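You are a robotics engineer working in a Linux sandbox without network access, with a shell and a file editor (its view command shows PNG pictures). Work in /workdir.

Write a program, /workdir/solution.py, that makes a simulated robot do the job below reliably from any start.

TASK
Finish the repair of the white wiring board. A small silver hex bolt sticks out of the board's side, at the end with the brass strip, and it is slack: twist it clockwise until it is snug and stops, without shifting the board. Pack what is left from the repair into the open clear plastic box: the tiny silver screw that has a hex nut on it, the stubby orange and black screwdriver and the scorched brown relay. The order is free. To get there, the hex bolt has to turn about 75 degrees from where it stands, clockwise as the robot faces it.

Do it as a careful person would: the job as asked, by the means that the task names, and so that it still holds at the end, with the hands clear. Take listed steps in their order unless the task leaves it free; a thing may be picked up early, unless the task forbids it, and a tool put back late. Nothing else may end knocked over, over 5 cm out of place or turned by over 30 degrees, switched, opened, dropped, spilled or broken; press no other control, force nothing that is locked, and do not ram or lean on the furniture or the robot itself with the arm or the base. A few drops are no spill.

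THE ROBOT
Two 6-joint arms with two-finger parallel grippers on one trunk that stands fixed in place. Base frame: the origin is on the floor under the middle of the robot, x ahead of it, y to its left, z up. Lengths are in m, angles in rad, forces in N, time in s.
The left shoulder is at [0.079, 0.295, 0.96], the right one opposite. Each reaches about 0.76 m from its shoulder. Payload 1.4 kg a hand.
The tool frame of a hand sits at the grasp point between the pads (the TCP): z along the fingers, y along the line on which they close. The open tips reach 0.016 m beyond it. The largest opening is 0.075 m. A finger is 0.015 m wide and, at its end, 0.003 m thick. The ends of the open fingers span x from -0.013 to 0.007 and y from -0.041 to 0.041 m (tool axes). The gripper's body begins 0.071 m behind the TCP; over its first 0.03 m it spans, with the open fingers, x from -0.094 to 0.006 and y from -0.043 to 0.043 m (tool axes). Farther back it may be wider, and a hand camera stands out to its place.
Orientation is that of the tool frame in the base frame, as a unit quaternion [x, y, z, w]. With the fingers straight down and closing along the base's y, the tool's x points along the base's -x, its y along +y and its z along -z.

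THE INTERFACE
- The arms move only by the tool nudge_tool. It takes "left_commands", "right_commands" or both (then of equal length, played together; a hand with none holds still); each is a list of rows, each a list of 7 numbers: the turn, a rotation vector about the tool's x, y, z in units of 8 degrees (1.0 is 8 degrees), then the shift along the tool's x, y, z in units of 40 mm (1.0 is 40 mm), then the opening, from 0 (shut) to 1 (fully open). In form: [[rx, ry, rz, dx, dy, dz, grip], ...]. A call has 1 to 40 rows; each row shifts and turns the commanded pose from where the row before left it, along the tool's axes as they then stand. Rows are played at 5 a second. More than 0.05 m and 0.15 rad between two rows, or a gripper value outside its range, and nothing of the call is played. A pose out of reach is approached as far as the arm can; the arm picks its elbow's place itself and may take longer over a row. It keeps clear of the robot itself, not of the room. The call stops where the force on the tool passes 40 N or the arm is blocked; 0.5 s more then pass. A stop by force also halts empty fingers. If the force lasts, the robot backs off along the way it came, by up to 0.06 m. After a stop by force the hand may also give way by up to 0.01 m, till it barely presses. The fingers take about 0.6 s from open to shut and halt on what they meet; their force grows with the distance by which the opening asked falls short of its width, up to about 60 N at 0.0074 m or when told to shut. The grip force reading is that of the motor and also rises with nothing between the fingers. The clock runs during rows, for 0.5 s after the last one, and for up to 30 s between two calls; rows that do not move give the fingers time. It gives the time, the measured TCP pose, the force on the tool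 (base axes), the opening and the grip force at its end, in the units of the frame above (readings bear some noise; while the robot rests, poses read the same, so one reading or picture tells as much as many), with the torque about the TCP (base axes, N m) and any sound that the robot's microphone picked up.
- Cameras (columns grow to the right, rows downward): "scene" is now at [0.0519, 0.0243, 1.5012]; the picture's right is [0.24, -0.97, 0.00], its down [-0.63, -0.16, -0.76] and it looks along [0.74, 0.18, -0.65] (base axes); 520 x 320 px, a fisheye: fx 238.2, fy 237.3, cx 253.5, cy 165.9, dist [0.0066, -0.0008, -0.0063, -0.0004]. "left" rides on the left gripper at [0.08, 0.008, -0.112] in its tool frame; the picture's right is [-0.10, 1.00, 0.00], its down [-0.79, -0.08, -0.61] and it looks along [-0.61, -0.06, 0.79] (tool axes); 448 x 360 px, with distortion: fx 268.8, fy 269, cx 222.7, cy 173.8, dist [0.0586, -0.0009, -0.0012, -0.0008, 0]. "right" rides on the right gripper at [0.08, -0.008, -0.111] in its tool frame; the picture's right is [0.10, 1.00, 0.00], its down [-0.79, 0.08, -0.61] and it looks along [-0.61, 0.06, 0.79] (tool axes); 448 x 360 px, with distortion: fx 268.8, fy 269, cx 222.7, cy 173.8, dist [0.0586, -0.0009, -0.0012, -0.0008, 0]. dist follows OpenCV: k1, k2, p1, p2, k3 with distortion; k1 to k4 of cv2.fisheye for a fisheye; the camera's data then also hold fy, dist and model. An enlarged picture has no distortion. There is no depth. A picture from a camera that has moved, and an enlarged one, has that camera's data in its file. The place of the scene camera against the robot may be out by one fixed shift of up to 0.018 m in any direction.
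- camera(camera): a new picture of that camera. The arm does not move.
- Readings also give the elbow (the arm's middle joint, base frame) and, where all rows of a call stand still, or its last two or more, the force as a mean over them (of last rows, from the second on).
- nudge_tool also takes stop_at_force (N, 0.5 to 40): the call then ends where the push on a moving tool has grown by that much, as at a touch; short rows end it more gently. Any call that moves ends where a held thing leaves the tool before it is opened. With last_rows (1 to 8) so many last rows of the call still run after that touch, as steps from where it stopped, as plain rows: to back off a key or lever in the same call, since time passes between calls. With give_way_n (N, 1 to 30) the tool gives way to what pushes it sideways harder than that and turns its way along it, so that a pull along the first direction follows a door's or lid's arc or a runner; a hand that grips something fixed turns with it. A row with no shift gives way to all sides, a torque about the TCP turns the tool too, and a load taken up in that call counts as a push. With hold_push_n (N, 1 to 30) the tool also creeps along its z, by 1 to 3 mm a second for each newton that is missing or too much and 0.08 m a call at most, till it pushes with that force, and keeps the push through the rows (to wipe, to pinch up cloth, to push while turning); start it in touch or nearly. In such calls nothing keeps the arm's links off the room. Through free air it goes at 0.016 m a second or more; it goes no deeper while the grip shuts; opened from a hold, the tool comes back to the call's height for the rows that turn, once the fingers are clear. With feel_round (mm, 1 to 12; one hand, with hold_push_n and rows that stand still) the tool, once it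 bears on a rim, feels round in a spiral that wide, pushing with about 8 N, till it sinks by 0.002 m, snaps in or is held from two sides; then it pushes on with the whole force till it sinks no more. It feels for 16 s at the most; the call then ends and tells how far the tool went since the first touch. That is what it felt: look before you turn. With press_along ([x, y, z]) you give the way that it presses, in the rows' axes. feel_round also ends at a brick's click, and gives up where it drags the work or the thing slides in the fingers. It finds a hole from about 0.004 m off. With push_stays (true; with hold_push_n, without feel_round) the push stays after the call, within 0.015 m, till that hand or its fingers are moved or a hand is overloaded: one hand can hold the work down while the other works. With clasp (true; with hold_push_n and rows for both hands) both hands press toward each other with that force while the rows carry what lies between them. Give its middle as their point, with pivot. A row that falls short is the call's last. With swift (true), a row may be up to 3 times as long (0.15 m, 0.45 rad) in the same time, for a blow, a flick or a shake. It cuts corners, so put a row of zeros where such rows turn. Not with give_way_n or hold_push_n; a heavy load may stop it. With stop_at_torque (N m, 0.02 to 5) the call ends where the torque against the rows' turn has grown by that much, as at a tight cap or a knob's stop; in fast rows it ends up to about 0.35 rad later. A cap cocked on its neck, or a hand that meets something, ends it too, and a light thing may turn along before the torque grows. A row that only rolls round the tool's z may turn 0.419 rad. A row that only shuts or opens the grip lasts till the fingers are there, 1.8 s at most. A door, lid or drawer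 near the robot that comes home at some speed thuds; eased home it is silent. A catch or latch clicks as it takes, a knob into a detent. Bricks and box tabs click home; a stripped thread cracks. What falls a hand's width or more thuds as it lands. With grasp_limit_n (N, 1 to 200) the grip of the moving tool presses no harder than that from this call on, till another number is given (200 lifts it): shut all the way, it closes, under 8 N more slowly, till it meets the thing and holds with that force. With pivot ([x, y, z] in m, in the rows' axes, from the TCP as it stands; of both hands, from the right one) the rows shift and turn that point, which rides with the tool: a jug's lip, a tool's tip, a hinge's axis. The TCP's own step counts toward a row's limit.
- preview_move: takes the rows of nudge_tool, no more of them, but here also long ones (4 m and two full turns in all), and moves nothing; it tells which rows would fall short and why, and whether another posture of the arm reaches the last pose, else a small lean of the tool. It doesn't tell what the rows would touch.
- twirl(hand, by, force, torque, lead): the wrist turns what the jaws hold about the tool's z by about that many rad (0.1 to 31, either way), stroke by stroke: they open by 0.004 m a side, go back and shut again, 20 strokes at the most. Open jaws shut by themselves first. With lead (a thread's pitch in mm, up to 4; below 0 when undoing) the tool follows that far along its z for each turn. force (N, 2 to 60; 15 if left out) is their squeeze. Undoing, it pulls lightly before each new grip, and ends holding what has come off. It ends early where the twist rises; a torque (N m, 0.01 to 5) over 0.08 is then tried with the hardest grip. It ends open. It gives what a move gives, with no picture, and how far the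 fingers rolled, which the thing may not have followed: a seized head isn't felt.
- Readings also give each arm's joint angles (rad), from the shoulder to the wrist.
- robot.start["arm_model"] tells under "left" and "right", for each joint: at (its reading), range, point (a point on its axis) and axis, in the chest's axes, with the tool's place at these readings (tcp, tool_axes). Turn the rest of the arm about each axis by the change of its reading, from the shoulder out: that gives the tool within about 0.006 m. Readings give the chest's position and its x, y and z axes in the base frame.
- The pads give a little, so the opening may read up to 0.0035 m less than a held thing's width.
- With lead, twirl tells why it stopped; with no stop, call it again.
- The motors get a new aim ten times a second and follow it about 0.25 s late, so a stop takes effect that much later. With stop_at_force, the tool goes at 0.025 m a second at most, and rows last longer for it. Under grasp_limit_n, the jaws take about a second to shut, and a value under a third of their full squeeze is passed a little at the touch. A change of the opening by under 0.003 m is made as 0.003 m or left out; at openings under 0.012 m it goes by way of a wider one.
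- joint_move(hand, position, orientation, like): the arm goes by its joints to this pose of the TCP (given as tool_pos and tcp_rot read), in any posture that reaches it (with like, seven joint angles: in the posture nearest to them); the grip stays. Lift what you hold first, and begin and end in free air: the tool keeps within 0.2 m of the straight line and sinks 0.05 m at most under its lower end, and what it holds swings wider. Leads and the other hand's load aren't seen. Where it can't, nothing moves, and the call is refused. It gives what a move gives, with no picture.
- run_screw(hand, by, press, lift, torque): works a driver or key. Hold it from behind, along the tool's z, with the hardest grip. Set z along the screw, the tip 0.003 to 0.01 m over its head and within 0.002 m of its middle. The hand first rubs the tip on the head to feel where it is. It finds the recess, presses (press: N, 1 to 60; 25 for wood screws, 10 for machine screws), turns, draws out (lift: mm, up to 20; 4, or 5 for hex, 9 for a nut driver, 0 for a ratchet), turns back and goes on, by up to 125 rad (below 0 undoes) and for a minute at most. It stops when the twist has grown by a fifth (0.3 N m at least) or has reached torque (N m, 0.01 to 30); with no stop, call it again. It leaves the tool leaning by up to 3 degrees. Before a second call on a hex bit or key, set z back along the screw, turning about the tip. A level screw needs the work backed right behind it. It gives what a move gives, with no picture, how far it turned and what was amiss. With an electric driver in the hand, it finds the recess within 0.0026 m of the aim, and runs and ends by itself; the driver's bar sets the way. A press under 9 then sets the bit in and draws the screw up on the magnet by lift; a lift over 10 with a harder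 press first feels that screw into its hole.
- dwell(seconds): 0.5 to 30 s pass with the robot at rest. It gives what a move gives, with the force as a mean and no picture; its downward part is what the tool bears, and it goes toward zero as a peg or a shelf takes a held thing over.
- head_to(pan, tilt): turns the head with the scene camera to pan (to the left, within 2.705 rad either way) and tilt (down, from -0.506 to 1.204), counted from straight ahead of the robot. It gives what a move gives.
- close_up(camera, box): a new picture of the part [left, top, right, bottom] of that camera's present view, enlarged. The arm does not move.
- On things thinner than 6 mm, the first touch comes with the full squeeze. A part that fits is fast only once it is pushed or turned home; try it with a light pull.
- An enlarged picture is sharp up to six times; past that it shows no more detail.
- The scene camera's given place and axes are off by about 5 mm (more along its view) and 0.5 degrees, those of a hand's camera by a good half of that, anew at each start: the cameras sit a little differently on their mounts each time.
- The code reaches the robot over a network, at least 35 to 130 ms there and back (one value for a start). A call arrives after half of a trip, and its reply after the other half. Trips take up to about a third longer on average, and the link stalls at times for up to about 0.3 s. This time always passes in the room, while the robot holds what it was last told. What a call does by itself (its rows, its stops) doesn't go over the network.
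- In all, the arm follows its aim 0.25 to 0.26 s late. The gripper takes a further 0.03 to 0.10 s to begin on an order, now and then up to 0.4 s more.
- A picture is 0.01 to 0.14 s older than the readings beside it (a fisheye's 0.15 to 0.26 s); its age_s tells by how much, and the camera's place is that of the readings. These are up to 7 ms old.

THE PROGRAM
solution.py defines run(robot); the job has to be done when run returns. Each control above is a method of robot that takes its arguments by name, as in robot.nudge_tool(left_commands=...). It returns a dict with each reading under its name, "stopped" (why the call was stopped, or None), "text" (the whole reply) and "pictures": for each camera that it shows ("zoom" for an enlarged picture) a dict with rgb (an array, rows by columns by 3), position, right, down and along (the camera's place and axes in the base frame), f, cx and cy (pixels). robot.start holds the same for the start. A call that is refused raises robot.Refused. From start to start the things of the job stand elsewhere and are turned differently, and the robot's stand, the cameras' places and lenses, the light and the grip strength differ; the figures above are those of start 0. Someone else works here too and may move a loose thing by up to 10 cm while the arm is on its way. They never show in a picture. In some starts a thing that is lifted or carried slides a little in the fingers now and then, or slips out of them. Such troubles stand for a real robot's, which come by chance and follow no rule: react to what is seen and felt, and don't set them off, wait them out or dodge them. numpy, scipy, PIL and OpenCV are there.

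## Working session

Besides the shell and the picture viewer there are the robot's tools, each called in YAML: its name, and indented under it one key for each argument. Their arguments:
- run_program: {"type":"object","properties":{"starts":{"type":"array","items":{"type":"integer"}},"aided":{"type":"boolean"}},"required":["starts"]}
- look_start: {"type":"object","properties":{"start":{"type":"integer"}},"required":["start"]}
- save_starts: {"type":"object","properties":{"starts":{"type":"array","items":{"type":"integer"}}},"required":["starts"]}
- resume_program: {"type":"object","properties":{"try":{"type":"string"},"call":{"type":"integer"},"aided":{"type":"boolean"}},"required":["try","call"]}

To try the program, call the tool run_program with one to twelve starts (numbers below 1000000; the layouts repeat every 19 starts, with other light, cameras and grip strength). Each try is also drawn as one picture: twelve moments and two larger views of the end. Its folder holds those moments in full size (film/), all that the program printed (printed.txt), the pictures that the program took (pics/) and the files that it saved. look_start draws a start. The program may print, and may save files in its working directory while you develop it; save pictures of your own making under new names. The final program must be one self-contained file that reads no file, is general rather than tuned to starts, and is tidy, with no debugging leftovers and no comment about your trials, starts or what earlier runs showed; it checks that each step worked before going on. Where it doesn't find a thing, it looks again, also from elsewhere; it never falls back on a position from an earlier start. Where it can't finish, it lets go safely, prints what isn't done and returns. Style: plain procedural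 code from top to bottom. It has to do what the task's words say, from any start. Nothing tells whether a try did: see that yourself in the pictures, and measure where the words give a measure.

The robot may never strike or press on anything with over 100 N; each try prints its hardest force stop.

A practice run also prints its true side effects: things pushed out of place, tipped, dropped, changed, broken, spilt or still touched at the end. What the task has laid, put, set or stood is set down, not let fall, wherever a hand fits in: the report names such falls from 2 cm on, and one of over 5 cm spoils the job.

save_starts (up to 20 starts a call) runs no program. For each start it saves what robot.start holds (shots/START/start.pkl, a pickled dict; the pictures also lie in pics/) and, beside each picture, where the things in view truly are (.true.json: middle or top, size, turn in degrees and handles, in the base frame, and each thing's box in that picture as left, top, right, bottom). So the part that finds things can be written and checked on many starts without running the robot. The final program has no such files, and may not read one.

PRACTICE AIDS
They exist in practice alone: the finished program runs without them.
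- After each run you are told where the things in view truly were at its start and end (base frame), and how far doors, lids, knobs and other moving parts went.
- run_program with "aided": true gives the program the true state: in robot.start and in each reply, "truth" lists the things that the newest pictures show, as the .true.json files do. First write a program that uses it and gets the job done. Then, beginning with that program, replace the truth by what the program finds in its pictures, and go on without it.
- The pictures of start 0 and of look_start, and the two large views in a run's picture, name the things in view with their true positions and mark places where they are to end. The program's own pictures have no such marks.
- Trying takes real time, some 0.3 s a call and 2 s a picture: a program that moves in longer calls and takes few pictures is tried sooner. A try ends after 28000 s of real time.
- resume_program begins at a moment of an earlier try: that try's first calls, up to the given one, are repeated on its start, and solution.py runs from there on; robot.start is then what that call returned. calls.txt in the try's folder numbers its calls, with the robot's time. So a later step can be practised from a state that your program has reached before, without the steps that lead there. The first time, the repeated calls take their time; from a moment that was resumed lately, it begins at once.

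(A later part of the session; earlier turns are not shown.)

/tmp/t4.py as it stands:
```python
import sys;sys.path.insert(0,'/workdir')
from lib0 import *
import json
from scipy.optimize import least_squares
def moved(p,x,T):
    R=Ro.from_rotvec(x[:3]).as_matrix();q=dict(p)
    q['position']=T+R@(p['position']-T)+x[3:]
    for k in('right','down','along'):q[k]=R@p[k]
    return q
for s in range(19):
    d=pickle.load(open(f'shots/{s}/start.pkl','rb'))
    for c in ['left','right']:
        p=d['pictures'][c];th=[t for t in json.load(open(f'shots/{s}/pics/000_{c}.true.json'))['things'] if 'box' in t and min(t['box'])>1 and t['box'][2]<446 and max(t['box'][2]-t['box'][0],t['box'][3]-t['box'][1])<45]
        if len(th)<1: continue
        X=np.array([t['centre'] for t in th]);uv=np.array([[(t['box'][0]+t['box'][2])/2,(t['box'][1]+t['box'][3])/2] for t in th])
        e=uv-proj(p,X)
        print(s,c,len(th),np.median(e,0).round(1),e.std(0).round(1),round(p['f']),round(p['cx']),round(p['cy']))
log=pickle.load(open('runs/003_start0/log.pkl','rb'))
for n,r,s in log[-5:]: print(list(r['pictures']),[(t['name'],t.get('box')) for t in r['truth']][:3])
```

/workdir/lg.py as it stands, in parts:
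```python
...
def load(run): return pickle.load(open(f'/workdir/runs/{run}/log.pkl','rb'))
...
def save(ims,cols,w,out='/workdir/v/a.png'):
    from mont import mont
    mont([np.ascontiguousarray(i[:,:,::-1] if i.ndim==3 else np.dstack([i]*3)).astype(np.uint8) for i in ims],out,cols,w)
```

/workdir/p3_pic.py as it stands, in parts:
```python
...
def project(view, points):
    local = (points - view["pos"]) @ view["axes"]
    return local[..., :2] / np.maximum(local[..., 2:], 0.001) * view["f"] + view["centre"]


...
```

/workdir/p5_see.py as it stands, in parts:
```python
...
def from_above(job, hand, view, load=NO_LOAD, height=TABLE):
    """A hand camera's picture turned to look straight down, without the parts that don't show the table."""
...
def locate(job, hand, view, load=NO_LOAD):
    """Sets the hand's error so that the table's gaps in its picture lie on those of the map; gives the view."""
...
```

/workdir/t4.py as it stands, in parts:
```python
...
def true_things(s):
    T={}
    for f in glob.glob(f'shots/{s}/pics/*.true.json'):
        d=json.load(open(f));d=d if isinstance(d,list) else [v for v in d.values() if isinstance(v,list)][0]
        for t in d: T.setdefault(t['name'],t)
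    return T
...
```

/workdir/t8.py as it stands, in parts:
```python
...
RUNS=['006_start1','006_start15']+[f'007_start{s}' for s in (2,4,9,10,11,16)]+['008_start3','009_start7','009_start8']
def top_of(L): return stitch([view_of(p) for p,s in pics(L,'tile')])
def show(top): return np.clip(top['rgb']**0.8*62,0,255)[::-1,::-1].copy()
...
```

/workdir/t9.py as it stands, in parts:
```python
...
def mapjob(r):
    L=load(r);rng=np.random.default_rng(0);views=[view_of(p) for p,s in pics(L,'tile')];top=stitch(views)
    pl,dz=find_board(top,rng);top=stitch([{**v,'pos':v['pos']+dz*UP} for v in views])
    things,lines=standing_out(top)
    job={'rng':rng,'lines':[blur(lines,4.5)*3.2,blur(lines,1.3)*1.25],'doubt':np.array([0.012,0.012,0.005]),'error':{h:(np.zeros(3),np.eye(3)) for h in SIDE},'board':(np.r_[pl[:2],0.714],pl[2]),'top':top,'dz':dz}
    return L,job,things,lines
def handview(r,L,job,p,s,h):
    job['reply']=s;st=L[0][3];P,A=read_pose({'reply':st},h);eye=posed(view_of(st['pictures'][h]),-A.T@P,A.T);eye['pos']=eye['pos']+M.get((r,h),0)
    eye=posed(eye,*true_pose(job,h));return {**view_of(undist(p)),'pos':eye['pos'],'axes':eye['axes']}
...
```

```bash
cd /workdir && cat p7_bolt.py c2.py dev.py lg.py t8.py t9.py
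```

```text
# ---------------------------------------------------------------- the bolt

BOLT_IN_TOOL = np.array([-0.001, 0.0, 0.007])
BOLT_TURN, SWING_RANGE = np.radians(75), np.radians(72)
STROKE, LEAD_IN = np.radians(16), np.radians(7)
BOLT_OPENING, BOLT_STAND_OFF = 0.028, 0.016


def bolt_pose(job, pitch, swing, back=0.0):
    """The tool's pose with the head between the finger tips, or drawn back along the bolt."""
    head, yaw = job["board"]
    axes = attitude(yaw, pitch, swing)
    return head - back * heading(yaw) - axes @ BOLT_IN_TOOL, axes


def plan_swing(job):
    """The tool's pitch, the start of its range of swing round the bolt, and the best swing to arrive with."""
    blocks = board_blocks(job) + [box_block(job)]

    def strain(pitch, swing, back, room):
        pos, axes = bolt_pose(job, pitch, swing, back)
        fingers = room_distance(job, "right", placed(finger_points(BOLT_OPENING), pos, axes), blocks)
        body = room_distance(job, "right", placed(body_points("right"), pos, axes), blocks)
        return arm_cost(job, "right", pos, axes) + 4 * shortfall(fingers, 0.008) + 4 * shortfall(body, room)

    def cost(rows):
        pitch, low, part = rows.T
        total = sum(strain(pitch, low + SWING_RANGE * share, 0.0, 0.016) for share in np.linspace(0, 1, 6))
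        total += strain(pitch, low + SWING_RANGE * part, BOLT_STAND_OFF, 0.045)
        return total + (pitch - 0.8) ** 2 + 0.2 * (low + SWING_RANGE / 2) ** 2 + 0.05 * (part - 0.5) ** 2

    (pitch, low, part), value = search(cost, [0.5, -1.35, 0.0], [1.0, 0.0, 1.0], job["rng"], 600)
    note('swing plan', np.degrees([pitch, low, low + SWING_RANGE * part]), value)
    return pitch, low, low + SWING_RANGE * part


def see_bolt(job, reach):
    """Looks at the head and corrects the hand's place by it; gives the angle of the flats and the board's."""
    head, yaw = job["board"]
    for wider in (1, 2):
        view = look(job, "right", head, 66 + 3000 * reach * wider)
        seen, flats, sureness = find_hexagon(view, head, yaw, reach * wider, job["rng"])
        if sureness > 0.5:
            shift, twist = job["error"]["right"]
            job["error"]["right"] = shift + head - seen, twist
            return flats, board_slope(view, seen, yaw, job["rng"])
        note('hex unsure', sureness)
    raise Failed("the bolt's head is not in the hand camera's picture")


def swing_round(job, *legs):
    """Turns the hand round the bolt's axis, by each leg's angle and with each leg's shift."""
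    pos, axes = read_pose(job, "right")
    hub, poses = pos + axes @ BOLT_IN_TOOL, []
    for angle, shift in legs:
        count = int(abs(angle) / 0.06) + 2
        for _ in range(count):
            hub, axes = hub + shift / count, turn(heading(job["board"][1]) * angle / count) @ axes
            poses.append((hub - axes @ BOLT_IN_TOOL, axes))
    if not play(job, "right", rows_through(job, "right", poses, 0.04)):
        raise Failed("the hand met something while turning round the bolt")


def hand_on_bolt(job):
    """The hand's swing round the bolt, and how far it has to shift to have the head between its tips."""
    pos, axes = true_pose(job, "right")
    head, yaw = job["board"]
    return np.arctan2(axes[2, 1], axes[:, 1] @ clockwise(yaw, 0)), head - pos - axes @ BOLT_IN_TOOL


def wrapped(angle, period, low):
    return (angle - low) % period + low


def ratchet(job, low):
    """Turns the bolt in short strokes, centring the hand before each so that it does not drag the board."""
    turned, stroke, stalls, drift, mark = 0.0, 0.0, 0, np.zeros(3), None
    for _ in range(30):
        flats, slope = see_bolt(job, 0.008)
        swing, offset = hand_on_bolt(job)
        gain = 0.0 if mark is None else wrapped(flats - slope - mark, SIXTH, -SIXTH / 4)
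        turned, mark = turned + gain, flats - slope
        note_bolt(job, swing, flats, stroke, gain, turned, offset)
        if stroke and gain > 0.7 * stroke:
            drift = drift + 0.7 * offset / stroke
        if stroke and gain < 0.035:
            stalls += 1
            if turned > BOLT_TURN - 0.1 or stalls == 3:
                return turned
        parallel = wrapped(flats, SIXTH, low + LEAD_IN - 0.2)
        start = max(parallel, low + LEAD_IN)
        far = abs(start - swing) > 0.3
        if far:
            set_opening(job, "right", 0.04)
            drift = np.zeros(3)
        swing_round(job, (min(start - swing, 0) - LEAD_IN, offset), (max(start - swing, 0) + LEAD_IN, np.zeros(3)))
        stroke = 0.0
        if not far and np.linalg.norm(offset) < 0.004:
            stroke = min(max(BOLT_TURN - turned - start + parallel, 0) + 0.11, STROKE)
            set_opening(job, "right", 0.0, grasp_limit_n=22 + 15 * stalls)
            swing_round(job, (stroke, drift * stroke))
            set_opening(job, "right", BOLT_OPENING)
    raise Failed("the bolt has turned by %.0f degrees and has not come to its stop" % np.degrees(turned))


def tighten_bolt(job):
    """Takes the right hand to the bolt, turns it till it stops, and draws back the same way."""
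    pitch, low, swing = plan_swing(job)
    before, axes = bolt_pose(job, pitch, swing, BOLT_STAND_OFF)
    above = before + [max(0.38 - before[0], 0.0), 0.0, 0.1]
    set_opening(job, "right", 0.04)
    travel(job, "right", above, axes)
    try:
        travel(job, "right", before, axes, step=0.015)
        see_bolt(job, 0.02)
        move(job, "right", *bolt_pose(job, pitch, swing, 0.004), tries=1)
        turned = ratchet(job, low)
    finally:
        set_opening(job, "right", 0.045)
        swing_round(job, (swing - hand_on_bolt(job)[0], -0.008 * heading(job["board"][1])))
        move(job, "right", before, axes, tries=2)
        travel(job, "right", above, axes, step=0.015)
        park(job, "right")
    if turned < BOLT_TURN - 0.25:
        raise Failed("the bolt stops after only %.0f degrees" % np.degrees(turned))
def run(robot):
    global JOB
    job=JOB={'robot':robot,'reply':robot.start,'eye':{},'opening':{'left':0.075,'right':0.075},'error':{h:(np.zeros(3),np.eye(3)) for h in SIDE},'table':0.705,'clutter':np.full(MAP_SHAPE,1.0)}
    rng=job['rng']=np.random.default_rng(0)
    job['board']=(np.array([3,0,0.714]),0.);job['box']=(np.array([3,0,0.705]),0.)
    for h in SIDE: tag('tips_'+h);set_up_hand(job,h)
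    tag('wide');robot.head_to(pan=0.3,tilt=0.98);wide=robot.camera(camera='scene')['pictures']['scene']
    tag('tile')
    for y in (110,200):
        for x in (130,220,310,400): take(job,'scene',(x,y),100)
    b=truth('hex bolt');u=-np.array(b['axis']);yaw=np.arctan2(u[1],u[0]);H=np.array(b['centre'])-0.007*heading(yaw);print(b['centre'],b['axis'])
    job['board']=(H,yaw);t=truth('lidded parts box');job['box']=(np.array([*t['centre'][:2],0.705]),np.radians(t['yaw']))
    tag('bolt');tighten_bolt(job)
# ---- dev wrapper
import pickle, time
LOG=[];TAG=[''];TIMES={}
def note(*a): a[0]=='way' and a[1]<3 or print(*[np.round(x,1) if isinstance(x,np.ndarray) else round(float(x),3) if isinstance(x,(float,np.floating)) else x for x in a])
B0=[]
def note_bolt(job,swing,flats,stroke,gain,turned,offset):
    R=turn(job['board'][1]*UP);b=truth('hex bolt')
    if b: B0.append(np.array(b['centre']))
    print('sw %.0f fl %.0f st %.0f gain %.1f sum %.1f off'%tuple(np.degrees([swing,flats%SIXTH,stroke,gain,turned])),(offset@R*1000).round(1),*((b['now'],((B0[-1]-B0[0])@R*1000).round()) if b else ()))
def tag(t): TAG[0]=t
class Rec:
    def __init__(s,r): s.r=r;s.start=r.start;s.Refused=r.Refused;s.last=r.start;LOG.append(('start','start',{},r.start,None))
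    def __getattr__(s,n):
        def f(**kw):
            t=time.time();r=getattr(s.r,n)(**kw);TIMES[n]=TIMES.get(n,0)+time.time()-t;r['real']=time.time()-t
            if 'left_tool_pos' in r: s.last=r
            LOG.append((TAG[0],n,kw,{k:v for k,v in r.items() if k!='text' or n=='preview_move' or r['stopped']},{k:v for k,v in s.last.items() if k not in('pictures','text','truth','arm_model')}));return r
        return f
def truth(n):
    for e in LOG[::-1]:
        for t in e[3].get('truth',[]):
            if t['name']==n: return t
np.set_printoptions(precision=4,suppress=True,linewidth=200)
_run=run
def run(robot):
    t=time.time()
    try: _run(Rec(robot))
    finally:
        pickle.dump(LOG,open('log.pkl','wb'));print('real s',round(time.time()-t),{k[:5]:round(v) for k,v in TIMES.items()})
import pickle,numpy as np,cv2
np.set_printoptions(precision=4,suppress=True,linewidth=200)
def load(run): return pickle.load(open(f'/workdir/runs/{run}/log.pkl','rb'))
def pics(L,tag,kind=None):
    return [(list(r['pictures'].values())[0],s) for t,n,kw,r,s in L if t.startswith(tag) and n in('camera','close_up') and (kind is None or n==kind)]
def truth(L,n,upto=None):
    for e in L[:upto][::-1]:
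        for t in e[3].get('truth',[]):
            if t['name']==n: return t
def save(ims,cols,w,out='/workdir/v/a.png'):
    from mont import mont
    mont([np.ascontiguousarray(i[:,:,::-1] if i.ndim==3 else np.dstack([i]*3)).astype(np.uint8) for i in ims],out,cols,w)
from lg import *
import time
def note(*a): pass
exec(''.join(open(f).read() for f in ('p1_base.py','p2_plan.py','p3_pic.py','p4_bolt_see.py','p5_see.py')))
RUNS=['006_start1','006_start15']+[f'007_start{s}' for s in (2,4,9,10,11,16)]+['008_start3','009_start7','009_start8']
def top_of(L): return stitch([view_of(p) for p,s in pics(L,'tile')])
def show(top): return np.clip(top['rgb']**0.8*62,0,255)[::-1,::-1].copy()
if __name__=='__main__':
  ims=[]
  for r in RUNS:
    L=load(r);top=top_of(L);w,h=hues(top['rgb']);o=show(top)*0.6
    m=(w>0.28)&(h>0.12)&(h<0.56);o[m[::-1,::-1]]=(255,0,255);o[((w>0.28)&(h>=0.56))[::-1,::-1]]=(0,255,0);ims.append(o)
  save(ims,3,640)
from t8 import *
import t8
M=pickle.load(open('mounts.pkl','rb'))
def undist(p):
    if 'dist' not in p: return p
    return {**p,'rgb':cv2.undistort(p['rgb'],np.array([[p['f'],0,p['cx']],[0,p['fy'],p['cy']],[0,0,1]]),np.array(p['dist']),None,np.array([[p['f'],0,p['cx']],[0,p['f'],p['cy']],[0,0,1]]))}
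def mapjob(r):
    L=load(r);rng=np.random.default_rng(0);views=[view_of(p) for p,s in pics(L,'tile')];top=stitch(views)
    pl,dz=find_board(top,rng);top=stitch([{**v,'pos':v['pos']+dz*UP} for v in views])
    things,lines=standing_out(top)
    job={'rng':rng,'lines':[blur(lines,4.5)*3.2,blur(lines,1.3)*1.25],'doubt':np.array([0.012,0.012,0.005]),'error':{h:(np.zeros(3),np.eye(3)) for h in SIDE},'board':(np.r_[pl[:2],0.714],pl[2]),'top':top,'dz':dz}
    return L,job,things,lines
def handview(r,L,job,p,s,h):
    job['reply']=s;st=L[0][3];P,A=read_pose({'reply':st},h);eye=posed(view_of(st['pictures'][h]),-A.T@P,A.T);eye['pos']=eye['pos']+M.get((r,h),0)
    eye=posed(eye,*true_pose(job,h));return {**view_of(undist(p)),'pos':eye['pos'],'axes':eye['axes']}
if __name__=='__main__':
  ims=[]
  t8.note=lambda *a: print(*[np.round(x,1) if isinstance(x,np.ndarray) else x for x in a])
  for r in RUNS[2:8]:
    L,job,things,lines=mapjob(r);b=truth(L,'hex bolt',26);u=-np.array(b['axis']);yaw=np.arctan2(u[1],u[0]);H=np.array(b['centre'])-0.007*heading(yaw)
    print(r,'board err',((job['board'][0]-H)*1000).round(1),np.degrees(job['board'][1]-yaw).round(2),'dz',round(job['dz']*1000,1))
    for p,s in pics(L,'hover'):
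        t=time.time();v=handview(r,L,job,p,s,'left');v2=locate(job,'left',v)
        if v2 is not None: job['doubt']=np.full(3,0.005)
        v=v2 or v;o=v['rgb'].copy();X=on_level(v,np.moveaxis(np.indices(o.shape[:2])[::-1],0,-1),TABLE);m=sample(lines.astype(np.float32),project(job['top'],X))>0.5
        o=(o/255)**0.7*255;o[m,0]=255;o[hidden(job,'left',v,NO_LOAD),2]=160;ims.append(o[:290])
  print(time.time()-t)
  save(ims,5,380)
```

View /workdir/start0/pics/000_scene.png

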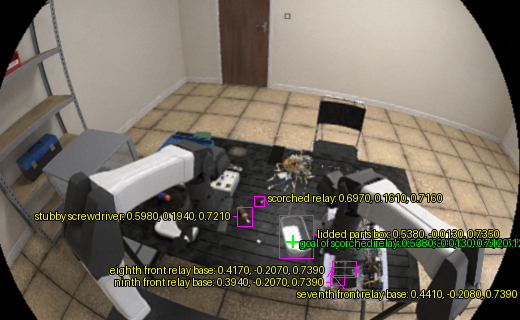

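```bash
cd /workdir && cat t4.py t6.py show.py; ls runs shots; python3 -c "
import json,glob
t=json.load(open(glob.glob('shots/0/pics/*scene.true.json')[0]))
print(type(t))
for x in (t if isinstance(t,list) else t['things']): print(x)
"
```

```text
from t2 import *
exec(open('p4_bolt_see.py').read())
MAP_CORNER,MAP_CELL,MAP_SHAPE=np.array([0.05,-0.6]),0.001,(850,1450)
import json,glob
def true_things(s):
    T={}
    for f in glob.glob(f'shots/{s}/pics/*.true.json'):
        d=json.load(open(f));d=d if isinstance(d,list) else [v for v in d.values() if isinstance(v,list)][0]
        for t in d: T.setdefault(t['name'],t)
    return T
if __name__=='__main__':
  ims=[]
  for s in range(19):
    T=true_things(s)
    if 'hex bolt' not in T: print(s,'no bolt');continue
    b=T['hex bolt'];u=-np.array(b['axis']);yaw=np.arctan2(u[1],u[0]);H=np.array(b['centre'])-0.007*heading(yaw)
    job={'board':(H,yaw),'error':{h:(np.zeros(3),np.eye(3)) for h in SIDE},'table':0.705,'clutter':np.full(MAP_SHAPE,1.0)}
    pit,sw=np.meshgrid(np.radians(np.arange(10,92,2)),np.radians(np.arange(-120,121,3)),indexing='ij')
    A=attitude(yaw,pit.ravel(),sw.ravel());P=H-A@[-0.001,0,0.007];row=[]
    for h in ('right',):
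        c=arm_cost(job,h,P,A);g=room_distance(job,h,placed(np.r_[finger_points(0.024),body_points(h)],P,A),board_blocks(job))
        im=np.dstack([np.clip(c/2,0,1)*255,(c<1)*(g>0.004)*200,np.clip(1-g/0.008,0,1)*255]).reshape(*pit.shape,3).astype(np.uint8)
        im=cv2.resize(im,None,fx=4,fy=4,interpolation=0)
        for a in range(-120,121,30): cv2.line(im,((a+120)//3*4,0),((a+120)//3*4,200),(255,255,255) if a==0 else (120,120,120))
        for a in (30,50,70): cv2.line(im,(0,(a-10)*2),(400,(a-10)*2),(120,120,120))
        cv2.putText(im,f'{s} {H[:2].round(2)} {np.degrees(yaw):.0f}',(2,12),0,0.45,(255,255,0));ims.append(im)
  save(ims,4,390)
import pickle,time,sys,json,glob
def note(*a):
    if a[0]=='way': print(a[1],np.round(a[2]),np.round(a[3],1),a[4].sum().round(1),end=' ')
exec(''.join(open(f).read() for f in ('p1_base.py','p2_plan.py','p3_pic.py','p4_bolt_see.py','p7_bolt.py')))
np.set_printoptions(precision=3,suppress=True,linewidth=200)
from t4 import true_things
def mkjob(s,rng,jit=0):
    T=true_things(s);b=T['hex bolt'];u=-np.array(b['axis']);yaw=np.arctan2(u[1],u[0]);H=np.array(b['centre'])-0.007*heading(yaw)+np.r_[rng.normal(0,jit,2),0]
    t=T['lidded parts box']
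    job={'board':(H,yaw),'error':{h:(np.zeros(3),np.eye(3)) for h in SIDE},'table':0.705,'clutter':np.full(MAP_SHAPE,1.0),'rng':rng,'opening':{'left':0.04,'right':0.04},'box':(np.array([*t['centre'][:2],0.705]),np.radians(t['yaw'])),'reply':{}}
    for h in SIDE:
        y=1.75*SIDE[h];put(job,h,shoulder(h)+0.3*heading(y)+0.09*UP,attitude(y,0.9,0.))
    return job,T
def put(job,h,P,A): job['reply'][h+'_tool_pos']=P;job['reply'][h+'_tcp_rot']=Rotation.from_matrix(A).as_quat()
if __name__=='__main__':
  for s in (8,1,12,0,2,14,9,3,11,16):
   for seed in range(3 if s in (8,1) else 1):
    job,T=mkjob(s,np.random.default_rng(seed),0.004*seed);pitch,low,sw=plan_swing(job);P,A=bolt_pose(job,pitch,sw,BOLT_STAND_OFF)
    print(s,np.degrees([pitch,low,sw]).round(),end=' ');park=read_pose(job,'right')
    V=P+[max(0.38-P[0],0),0,0.1];P2,A2=bolt_pose(job,pitch,low+SWING_RANGE*0.95,0.008)
    for g in ((P,A),park,(V,A),(P,A),(V,A)):
        if g is None: put(job,'right',P2,A2);continue
        try: plan_way(job,'right',*g,np.zeros((0,3)))
        except Failed as e: print('FAIL',end=' ')
        put(job,'right',*g);print('|',end=' ')
    print()
import sys,pickle,numpy as np
from scipy.spatial.transform import Rotation as Ro
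np.set_printoptions(precision=3,suppress=True,linewidth=200)
def show(run,pat='',lo=0,hi=9999):
  L=pickle.load(open(f'/workdir/runs/{run}/log.pkl','rb'))
  for i,(t,n,kw,r,s) in enumerate(L):
    if pat in t and lo<=i<=hi and n=='nudge_tool':
        h='left' if 'left_commands' in kw else 'right'
        A=Ro.from_quat(r[h+'_tcp_rot']).as_matrix()@np.diag([-1,1,-1]);e=Ro.from_matrix(A).as_euler('ZXY',degrees=True)*[1,1,-1]
        print(i,t[:12],h[0],len(kw[h+'_commands']),np.array(r[h+'_tool_pos']),e.round(0),r[h+'_force'],r[h+'_grip_width'],(r['stopped'] or '')[:110],[str(v)[:90] for k,v in r.items() if 'reach' in k or 'sound' in k] or '')
if __name__=='__main__': show(sys.argv[1],*sys.argv[2:3],*map(int,sys.argv[3:]))
runs:
002_start0
003_start0
004_start14
005_start1
006_start1
006_start15
007_start10
007_start11
007_start16
007_start2
007_start4
007_start9
008_start3
009_start7
009_start8
010_start8

shots:
0
1
10
11
12
13
14
15
16
17
18
2
3
4
5
6
7
8
9
<class 'dict'>
{'name': 'hex bolt', 'centre': [0.332, -0.153, 0.714], 'moves': 'turns', 'axis': [-1.0, 0.02, 0.0], 'pivot': [0.342, -0.153, 0.714], 'now': 75.0, 'shut_open': [0.0, 1800.0]}
{'name': 'spare screw with nut', 'centre': [0.503, 0.115, 0.712], 'size': [0.01, 0.01, 0.014], 'yaw': 46.0, 'tilt': 1, 'foot_top_z': [0.705, 0.719]}
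{'name': 'lidded parts box', 'centre': [0.538, -0.013, 0.735], 'size': [0.162, 0.09, 0.061], 'yaw': -157.0, 'tilt': 0, 'foot_top_z': [0.705, 0.766], 'box': [279, 215, 313, 258]}
{'name': 'stubby screwdriver', 'centre': [0.598, 0.194, 0.721], 'size': [0.095, 0.036, 0.033], 'yaw': -131.0, 'tilt': 0, 'foot_top_z': [0.705, 0.738], 'handles': [[0.615, 0.214, 0.721]], 'box': [237, 207, 252, 226]}
{'name': 'scorched relay', 'centre': [0.697, 0.161, 0.716], 'size': [0.022, 0.028, 0.042], 'yaw': 68.0, 'tilt': 90, 'foot_top_z': [0.705, 0.726], 'box': [254, 196, 264, 206]}
{'name': 'plug-in relay', 'centre': [0.394, -0.207, 0.767], 'size': [0.022, 0.028, 0.042], 'yaw': 179.0, 'tilt': 0, 'foot_top_z': [0.746, 0.788]}
{'name': 'plug-in relay', 'centre': [0.417, -0.208, 0.767], 'size': [0.022, 0.028, 0.042], 'yaw': 179.0, 'tilt': 0, 'foot_top_z': [0.746, 0.788]}
{'name': 'plug-in relay', 'centre': [0.441, -0.208, 0.767], 'size': [0.022, 0.028, 0.042], 'yaw': 179.0, 'tilt': 0, 'foot_top_z': [0.746, 0.788]}
{'name': 'ninth front relay base', 'centre': [0.394, -0.207, 0.739], 'moves': 'slides', 'axis': [-1.0, 0.02, 0.0], 'now': 0.0, 'shut_open': [0.0, 0.0], 'box': [330, 275, 344, 285]}
{'name': 'eighth front relay base', 'centre': [0.417, -0.207, 0.739], 'moves': 'slides', 'axis': [-1.0, 0.02, 0.0], 'now': 0.0, 'shut_open': [0.0, 0.0], 'box': [331, 267, 355, 277]}
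{'name': 'yellow wire length', 'centre': [0.389, -0.249, 0.744], 'moves': 'turns', 'axis': [0.68, -0.73, 0.0], 'pivot': [0.387, -0.264, 0.746], 'now': -0.0, 'shut_open': [0.0, 110.0]}
{'name': 'seventh front relay base', 'centre': [0.441, -0.208, 0.739], 'moves': 'slides', 'axis': [-1.0, 0.02, 0.0], 'now': 0.0, 'shut_open': [0.0, 0.0], 'box': [332, 261, 356, 275]}
{'name': 'yellow wire length', 'centre': [0.382, -0.276, 0.757], 'moves': 'turns', 'axis': [0.97, 0.25, 0.0], 'pivot': [0.384, -0.293, 0.765], 'now': 0.0, 'shut_open': [0.0, 110.0]}
{'name': 'black wire length', 'centre': [0.412, -0.249, 0.744], 'moves': 'turns', 'axis': [0.94, -0.34, 0.0], 'pivot': [0.411, -0.265, 0.745], 'now': -0.1, 'shut_open': [0.0, 110.0]}
{'name': 'black wire length', 'centre': [0.421, -0.249, 0.744], 'moves': 'turns', 'axis': [0.85, 0.53, 0.0], 'pivot': [0.422, -0.265, 0.744], 'now': -0.0, 'shut_open': [0.0, 110.0]}
{'name': 'black wire length', 'centre': [0.405, -0.277, 0.753], 'moves': 'turns', 'axis': [1.0, -0.07, 0.0], 'pivot': [0.4, -0.29, 0.759], 'now': -0.0, 'shut_open': [0.0, 110.0]}
```

```bash
cd /workdir && cat > t10.py <<'EOF'
from t8 import *
ims=[]
for r in [RUNS[i] for i in (0,1,2,4,7,9)]:
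    L=load(r);top=top_of(L);ims.append(show(top)[150:1050,100:1300])
save(ims,2,900)
EOF
python3 t10.py; python3 - <<'EOF'
import sys;sys.path.insert(0,'/workdir')
import os;os.chdir('/workdir')
from t4 import true_things
import numpy as np
for s in range(19):
    T=true_things(s);o=[]
    for n in ('hex bolt','lidded parts box','stubby screwdriver','scorched relay','spare screw with nut'):
        t=T.get(n);o.append('%.3f %.3f %4s'%(*t['centre'][:2],int(t.get('yaw',0))) if t else '      -         ')
    print(s,' | '.join(o))
EOF
```

```text
0 0.332 -0.153    0 | 0.538 -0.013 -157 | 0.598 0.194 -131 | 0.697 0.161   68 | 0.503 0.115   46
1 0.307 -0.170    0 | 0.510 -0.037 -173 | 0.577 0.149 -151 | 0.687 0.126   65 | 0.506 0.192 -177
2 0.326 -0.230    0 | 0.579 -0.110  167 | 0.607 0.041 -141 | 0.711 0.060   64 | 0.531 0.093  -87
3 0.398 0.091    0 | 0.449 0.331 -168 | 0.360 0.506  162 | 0.465 0.567  109 | 0.257 0.462   79
4 0.429 0.055    0 | 0.496 0.338   86 | 0.402 0.545  123 | 0.500 0.531  109 | 0.318 0.464   90
5 0.345 -0.166    0 | 0.573 0.063  111 | 0.593 0.225  101 | 0.700 0.159   70 | 0.475 0.204  -69
6 0.353 -0.212    0 | 0.584 -0.034  136 | 0.623 0.137 -123 | 0.699 0.123   71 | 0.507 0.155  -83
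7 0.334 0.091    0 | 0.369 0.403  -32 | 0.279 0.541 -123 | 0.366 0.571  113 | 0.245 0.367 -176
8 0.307 -0.147    0 | 0.521 0.018   96 | 0.528 0.234  153 | 0.658 0.183   70 | 0.453 0.172  -98
9 0.341 0.035    0 | 0.417 0.264 -144 | 0.399 0.379   46 | 0.419 0.510  108 |       -         
10 0.343 0.141    0 | 0.352 0.428   40 |       -          | 0.360 0.622  115 |       -         
11 0.589 -0.327    0 | 0.533 -0.001   75 | 0.482 0.141   54 | 0.596 0.154  116 | 0.423 0.064  154
12 0.318 -0.166    0 | 0.536 0.018  -93 | 0.533 0.210 -102 | 0.645 0.188   74 | 0.440 0.239  149
13 0.339 0.098    0 | 0.351 0.392   38 | 0.267 0.550  -36 | 0.381 0.578  112 | 0.212 0.466   27
14 0.328 0.180    0 | 0.325 0.430  133 |       -          | 0.298 0.660  121 |       -         
15 0.327 0.113    0 | 0.345 0.427 -124 |       -          | 0.316 0.595  119 |       -         
16 0.639 -0.236    0 | 0.657 0.040   33 | 0.640 0.191 -139 | 0.703 0.241  110 | 0.497 0.158 -174
17 0.376 0.093    0 | 0.413 0.351    8 | 0.310 0.523   -1 | 0.394 0.574  115 | 0.282 0.425 -160
18       -          | 0.552 0.100 -137 | 0.463 0.282  124 | 0.603 0.266  114 | 0.403 0.160  -69
```

View /workdir/v/a.png

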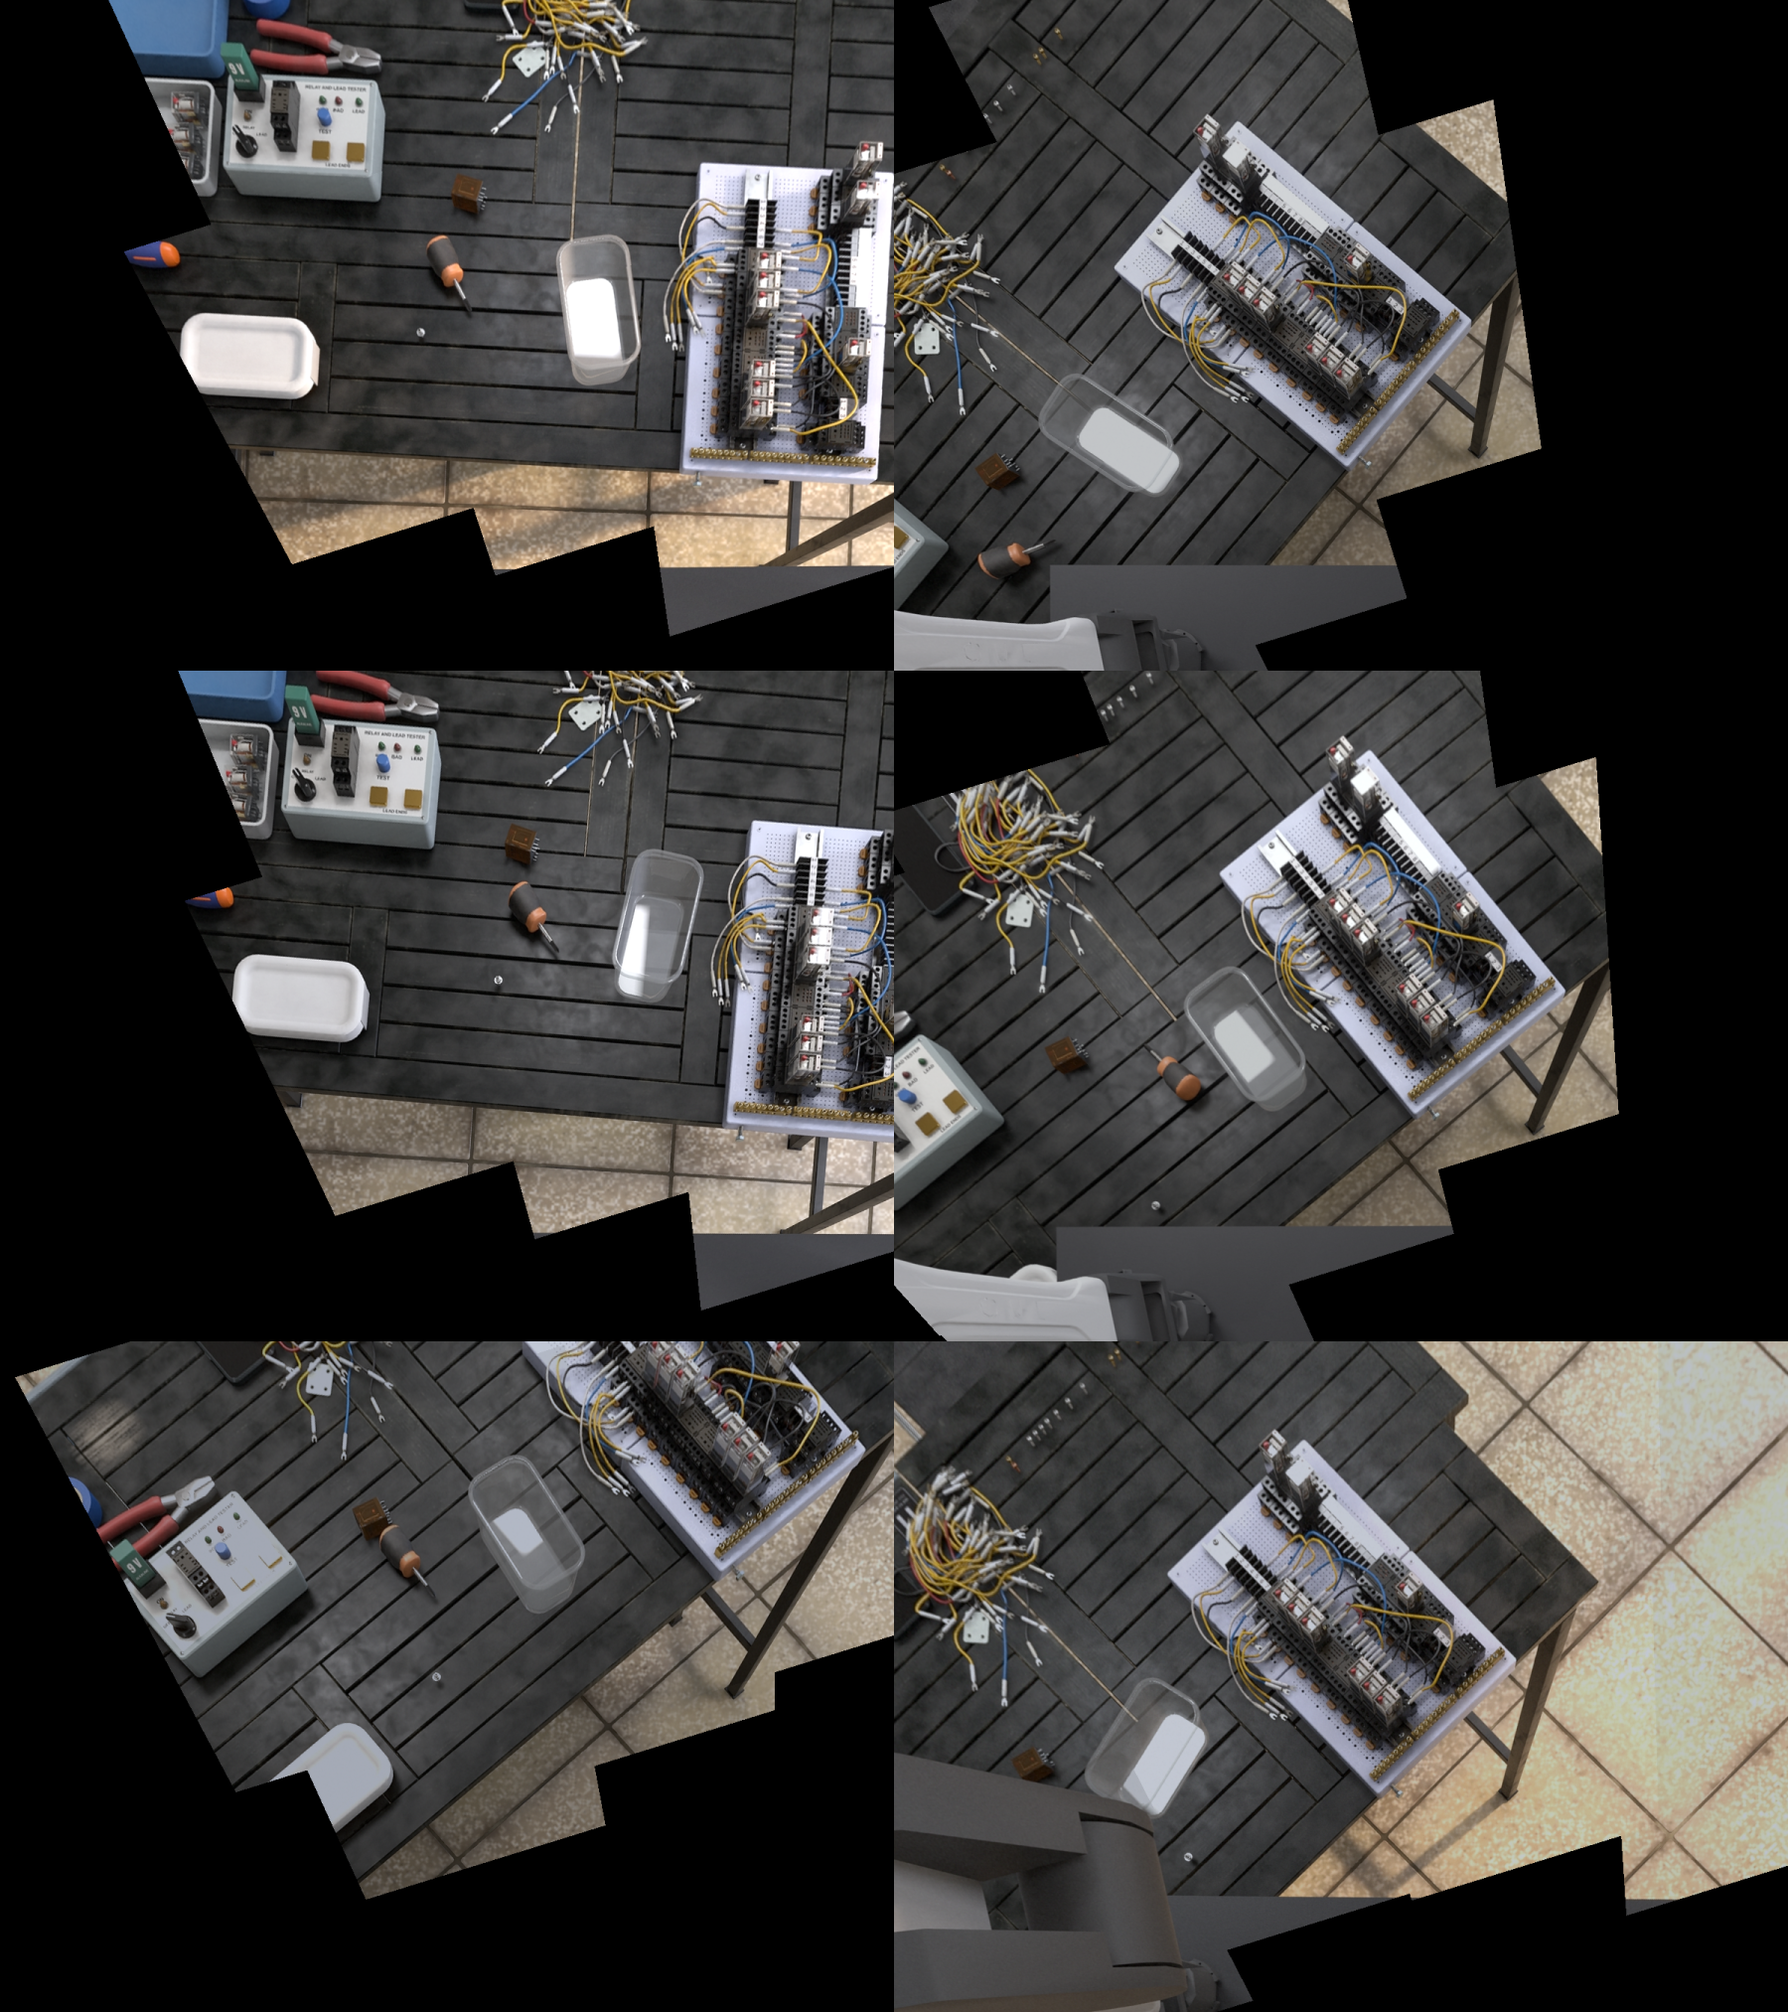

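```bash
cd /workdir && cat > t11.py <<'EOF'
from t9 import *
D={}
for r in RUNS:
    L,job,things,lines=mapjob(r);T={}
    for e in L[:40][::-1]:
        for t in e[3].get('truth',[]): T.setdefault(t['name'],t)
    D[r]={'top':job['top'],'board':job['board'],'T':T,'hand':[]}
    if r.startswith('007'):
      for i,(t,n,kw,rep,s) in enumerate(L):
        if t.startswith('hover') and n in('camera','close_up'):
            p=list(rep['pictures'].values())[0]
            v=handview(r,L,job,p,s,'left');v2=locate(job,'left',v)
            if v2 is not None: job['doubt']=np.full(3,0.005)
            v=v2 or v;D[r]['hand'].append((t,n,v,from_above(job,'left',v)))
    print(r,[h[:2] for h in D[r]['hand']],[k for k in T if k in('stubby screwdriver','scorched relay','spare screw with nut','lidded parts box')])
pickle.dump(D,open('D.pkl','wb'))
EOF
python3 t11.py; cat > t12.py <<'EOF'
from t8 import *
D=pickle.load(open('D.pkl','rb'));ims=[]
def crop(top,p,h=55):
    c=project(top,np.array(p));return cv2.resize(cv2.getRectSubPix(np.clip(top['rgb']**0.8*62,0,255).astype(np.uint8),(2*h,2*h),tuple(map(float,c))),(200,200),interpolation=cv2.INTER_CUBIC)[::-1,::-1]
for n in ('stubby screwdriver','scorched relay','spare screw with nut'):
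    for r,d in D.items():
        if n in d['T']:
            ims.append(crop(d['top'],d['T'][n]['centre'],60 if 'dr' in n else 40))
    for r,d in D.items():
        for t,k,v,top in d['hand']:
            if n in d['T'] and n[:5] in t: ims.append(crop(top,d['T'][n]['centre'],80 if 'dr' in n else 50))
save(ims,9,200)
EOF
python3 t12.py
```

```text
006_start1 [] ['spare screw with nut', 'lidded parts box', 'stubby screwdriver', 'scorched relay']
006_start15 [] ['lidded parts box', 'stubby screwdriver', 'scorched relay']
007_start2 [('hover spare screw with nut', 'camera'), ('hover stubby screwdriver', 'camera'), ('hover scorched relay', 'camera'), ('hover lidded parts box', 'camera')] ['spare screw with nut', 'lidded parts box', 'stubby screwdriver', 'scorched relay']
007_start4 [('hover spare screw with nut', 'camera'), ('hover stubby screwdriver', 'camera'), ('hover scorched relay', 'camera'), ('hover lidded parts box', 'camera')] ['spare screw with nut', 'lidded parts box', 'stubby screwdriver', 'scorched relay']
007_start9 [('hover spare screw with nut', 'camera'), ('hover stubby screwdriver', 'camera'), ('hover scorched relay', 'camera'), ('hover lidded parts box', 'camera')] ['spare screw with nut', 'lidded parts box', 'stubby screwdriver', 'scorched relay']
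007_start10 [('hover stubby screwdriver', 'camera'), ('hover scorched relay', 'camera'), ('hover lidded parts box', 'camera')] ['lidded parts box', 'stubby screwdriver', 'scorched relay']
007_start11 [('hover spare screw with nut', 'camera'), ('hover stubby screwdriver', 'camera'), ('hover scorched relay', 'camera'), ('hover lidded parts box', 'camera')] ['spare screw with nut', 'lidded parts box', 'stubby screwdriver', 'scorched relay']
007_start16 [('hover spare screw with nut', 'camera'), ('hover stubby screwdriver', 'camera'), ('hover scorched relay', 'camera'), ('hover lidded parts box', 'camera')] ['spare screw with nut', 'lidded parts box', 'stubby screwdriver', 'scorched relay']
008_start3 [] ['spare screw with nut', 'lidded parts box', 'stubby screwdriver', 'scorched relay']
009_start7 [] ['spare screw with nut', 'lidded parts box', 'stubby screwdriver', 'scorched relay']
009_start8 [] ['spare screw with nut', 'lidded parts box', 'stubby screwdriver', 'scorched relay']
```

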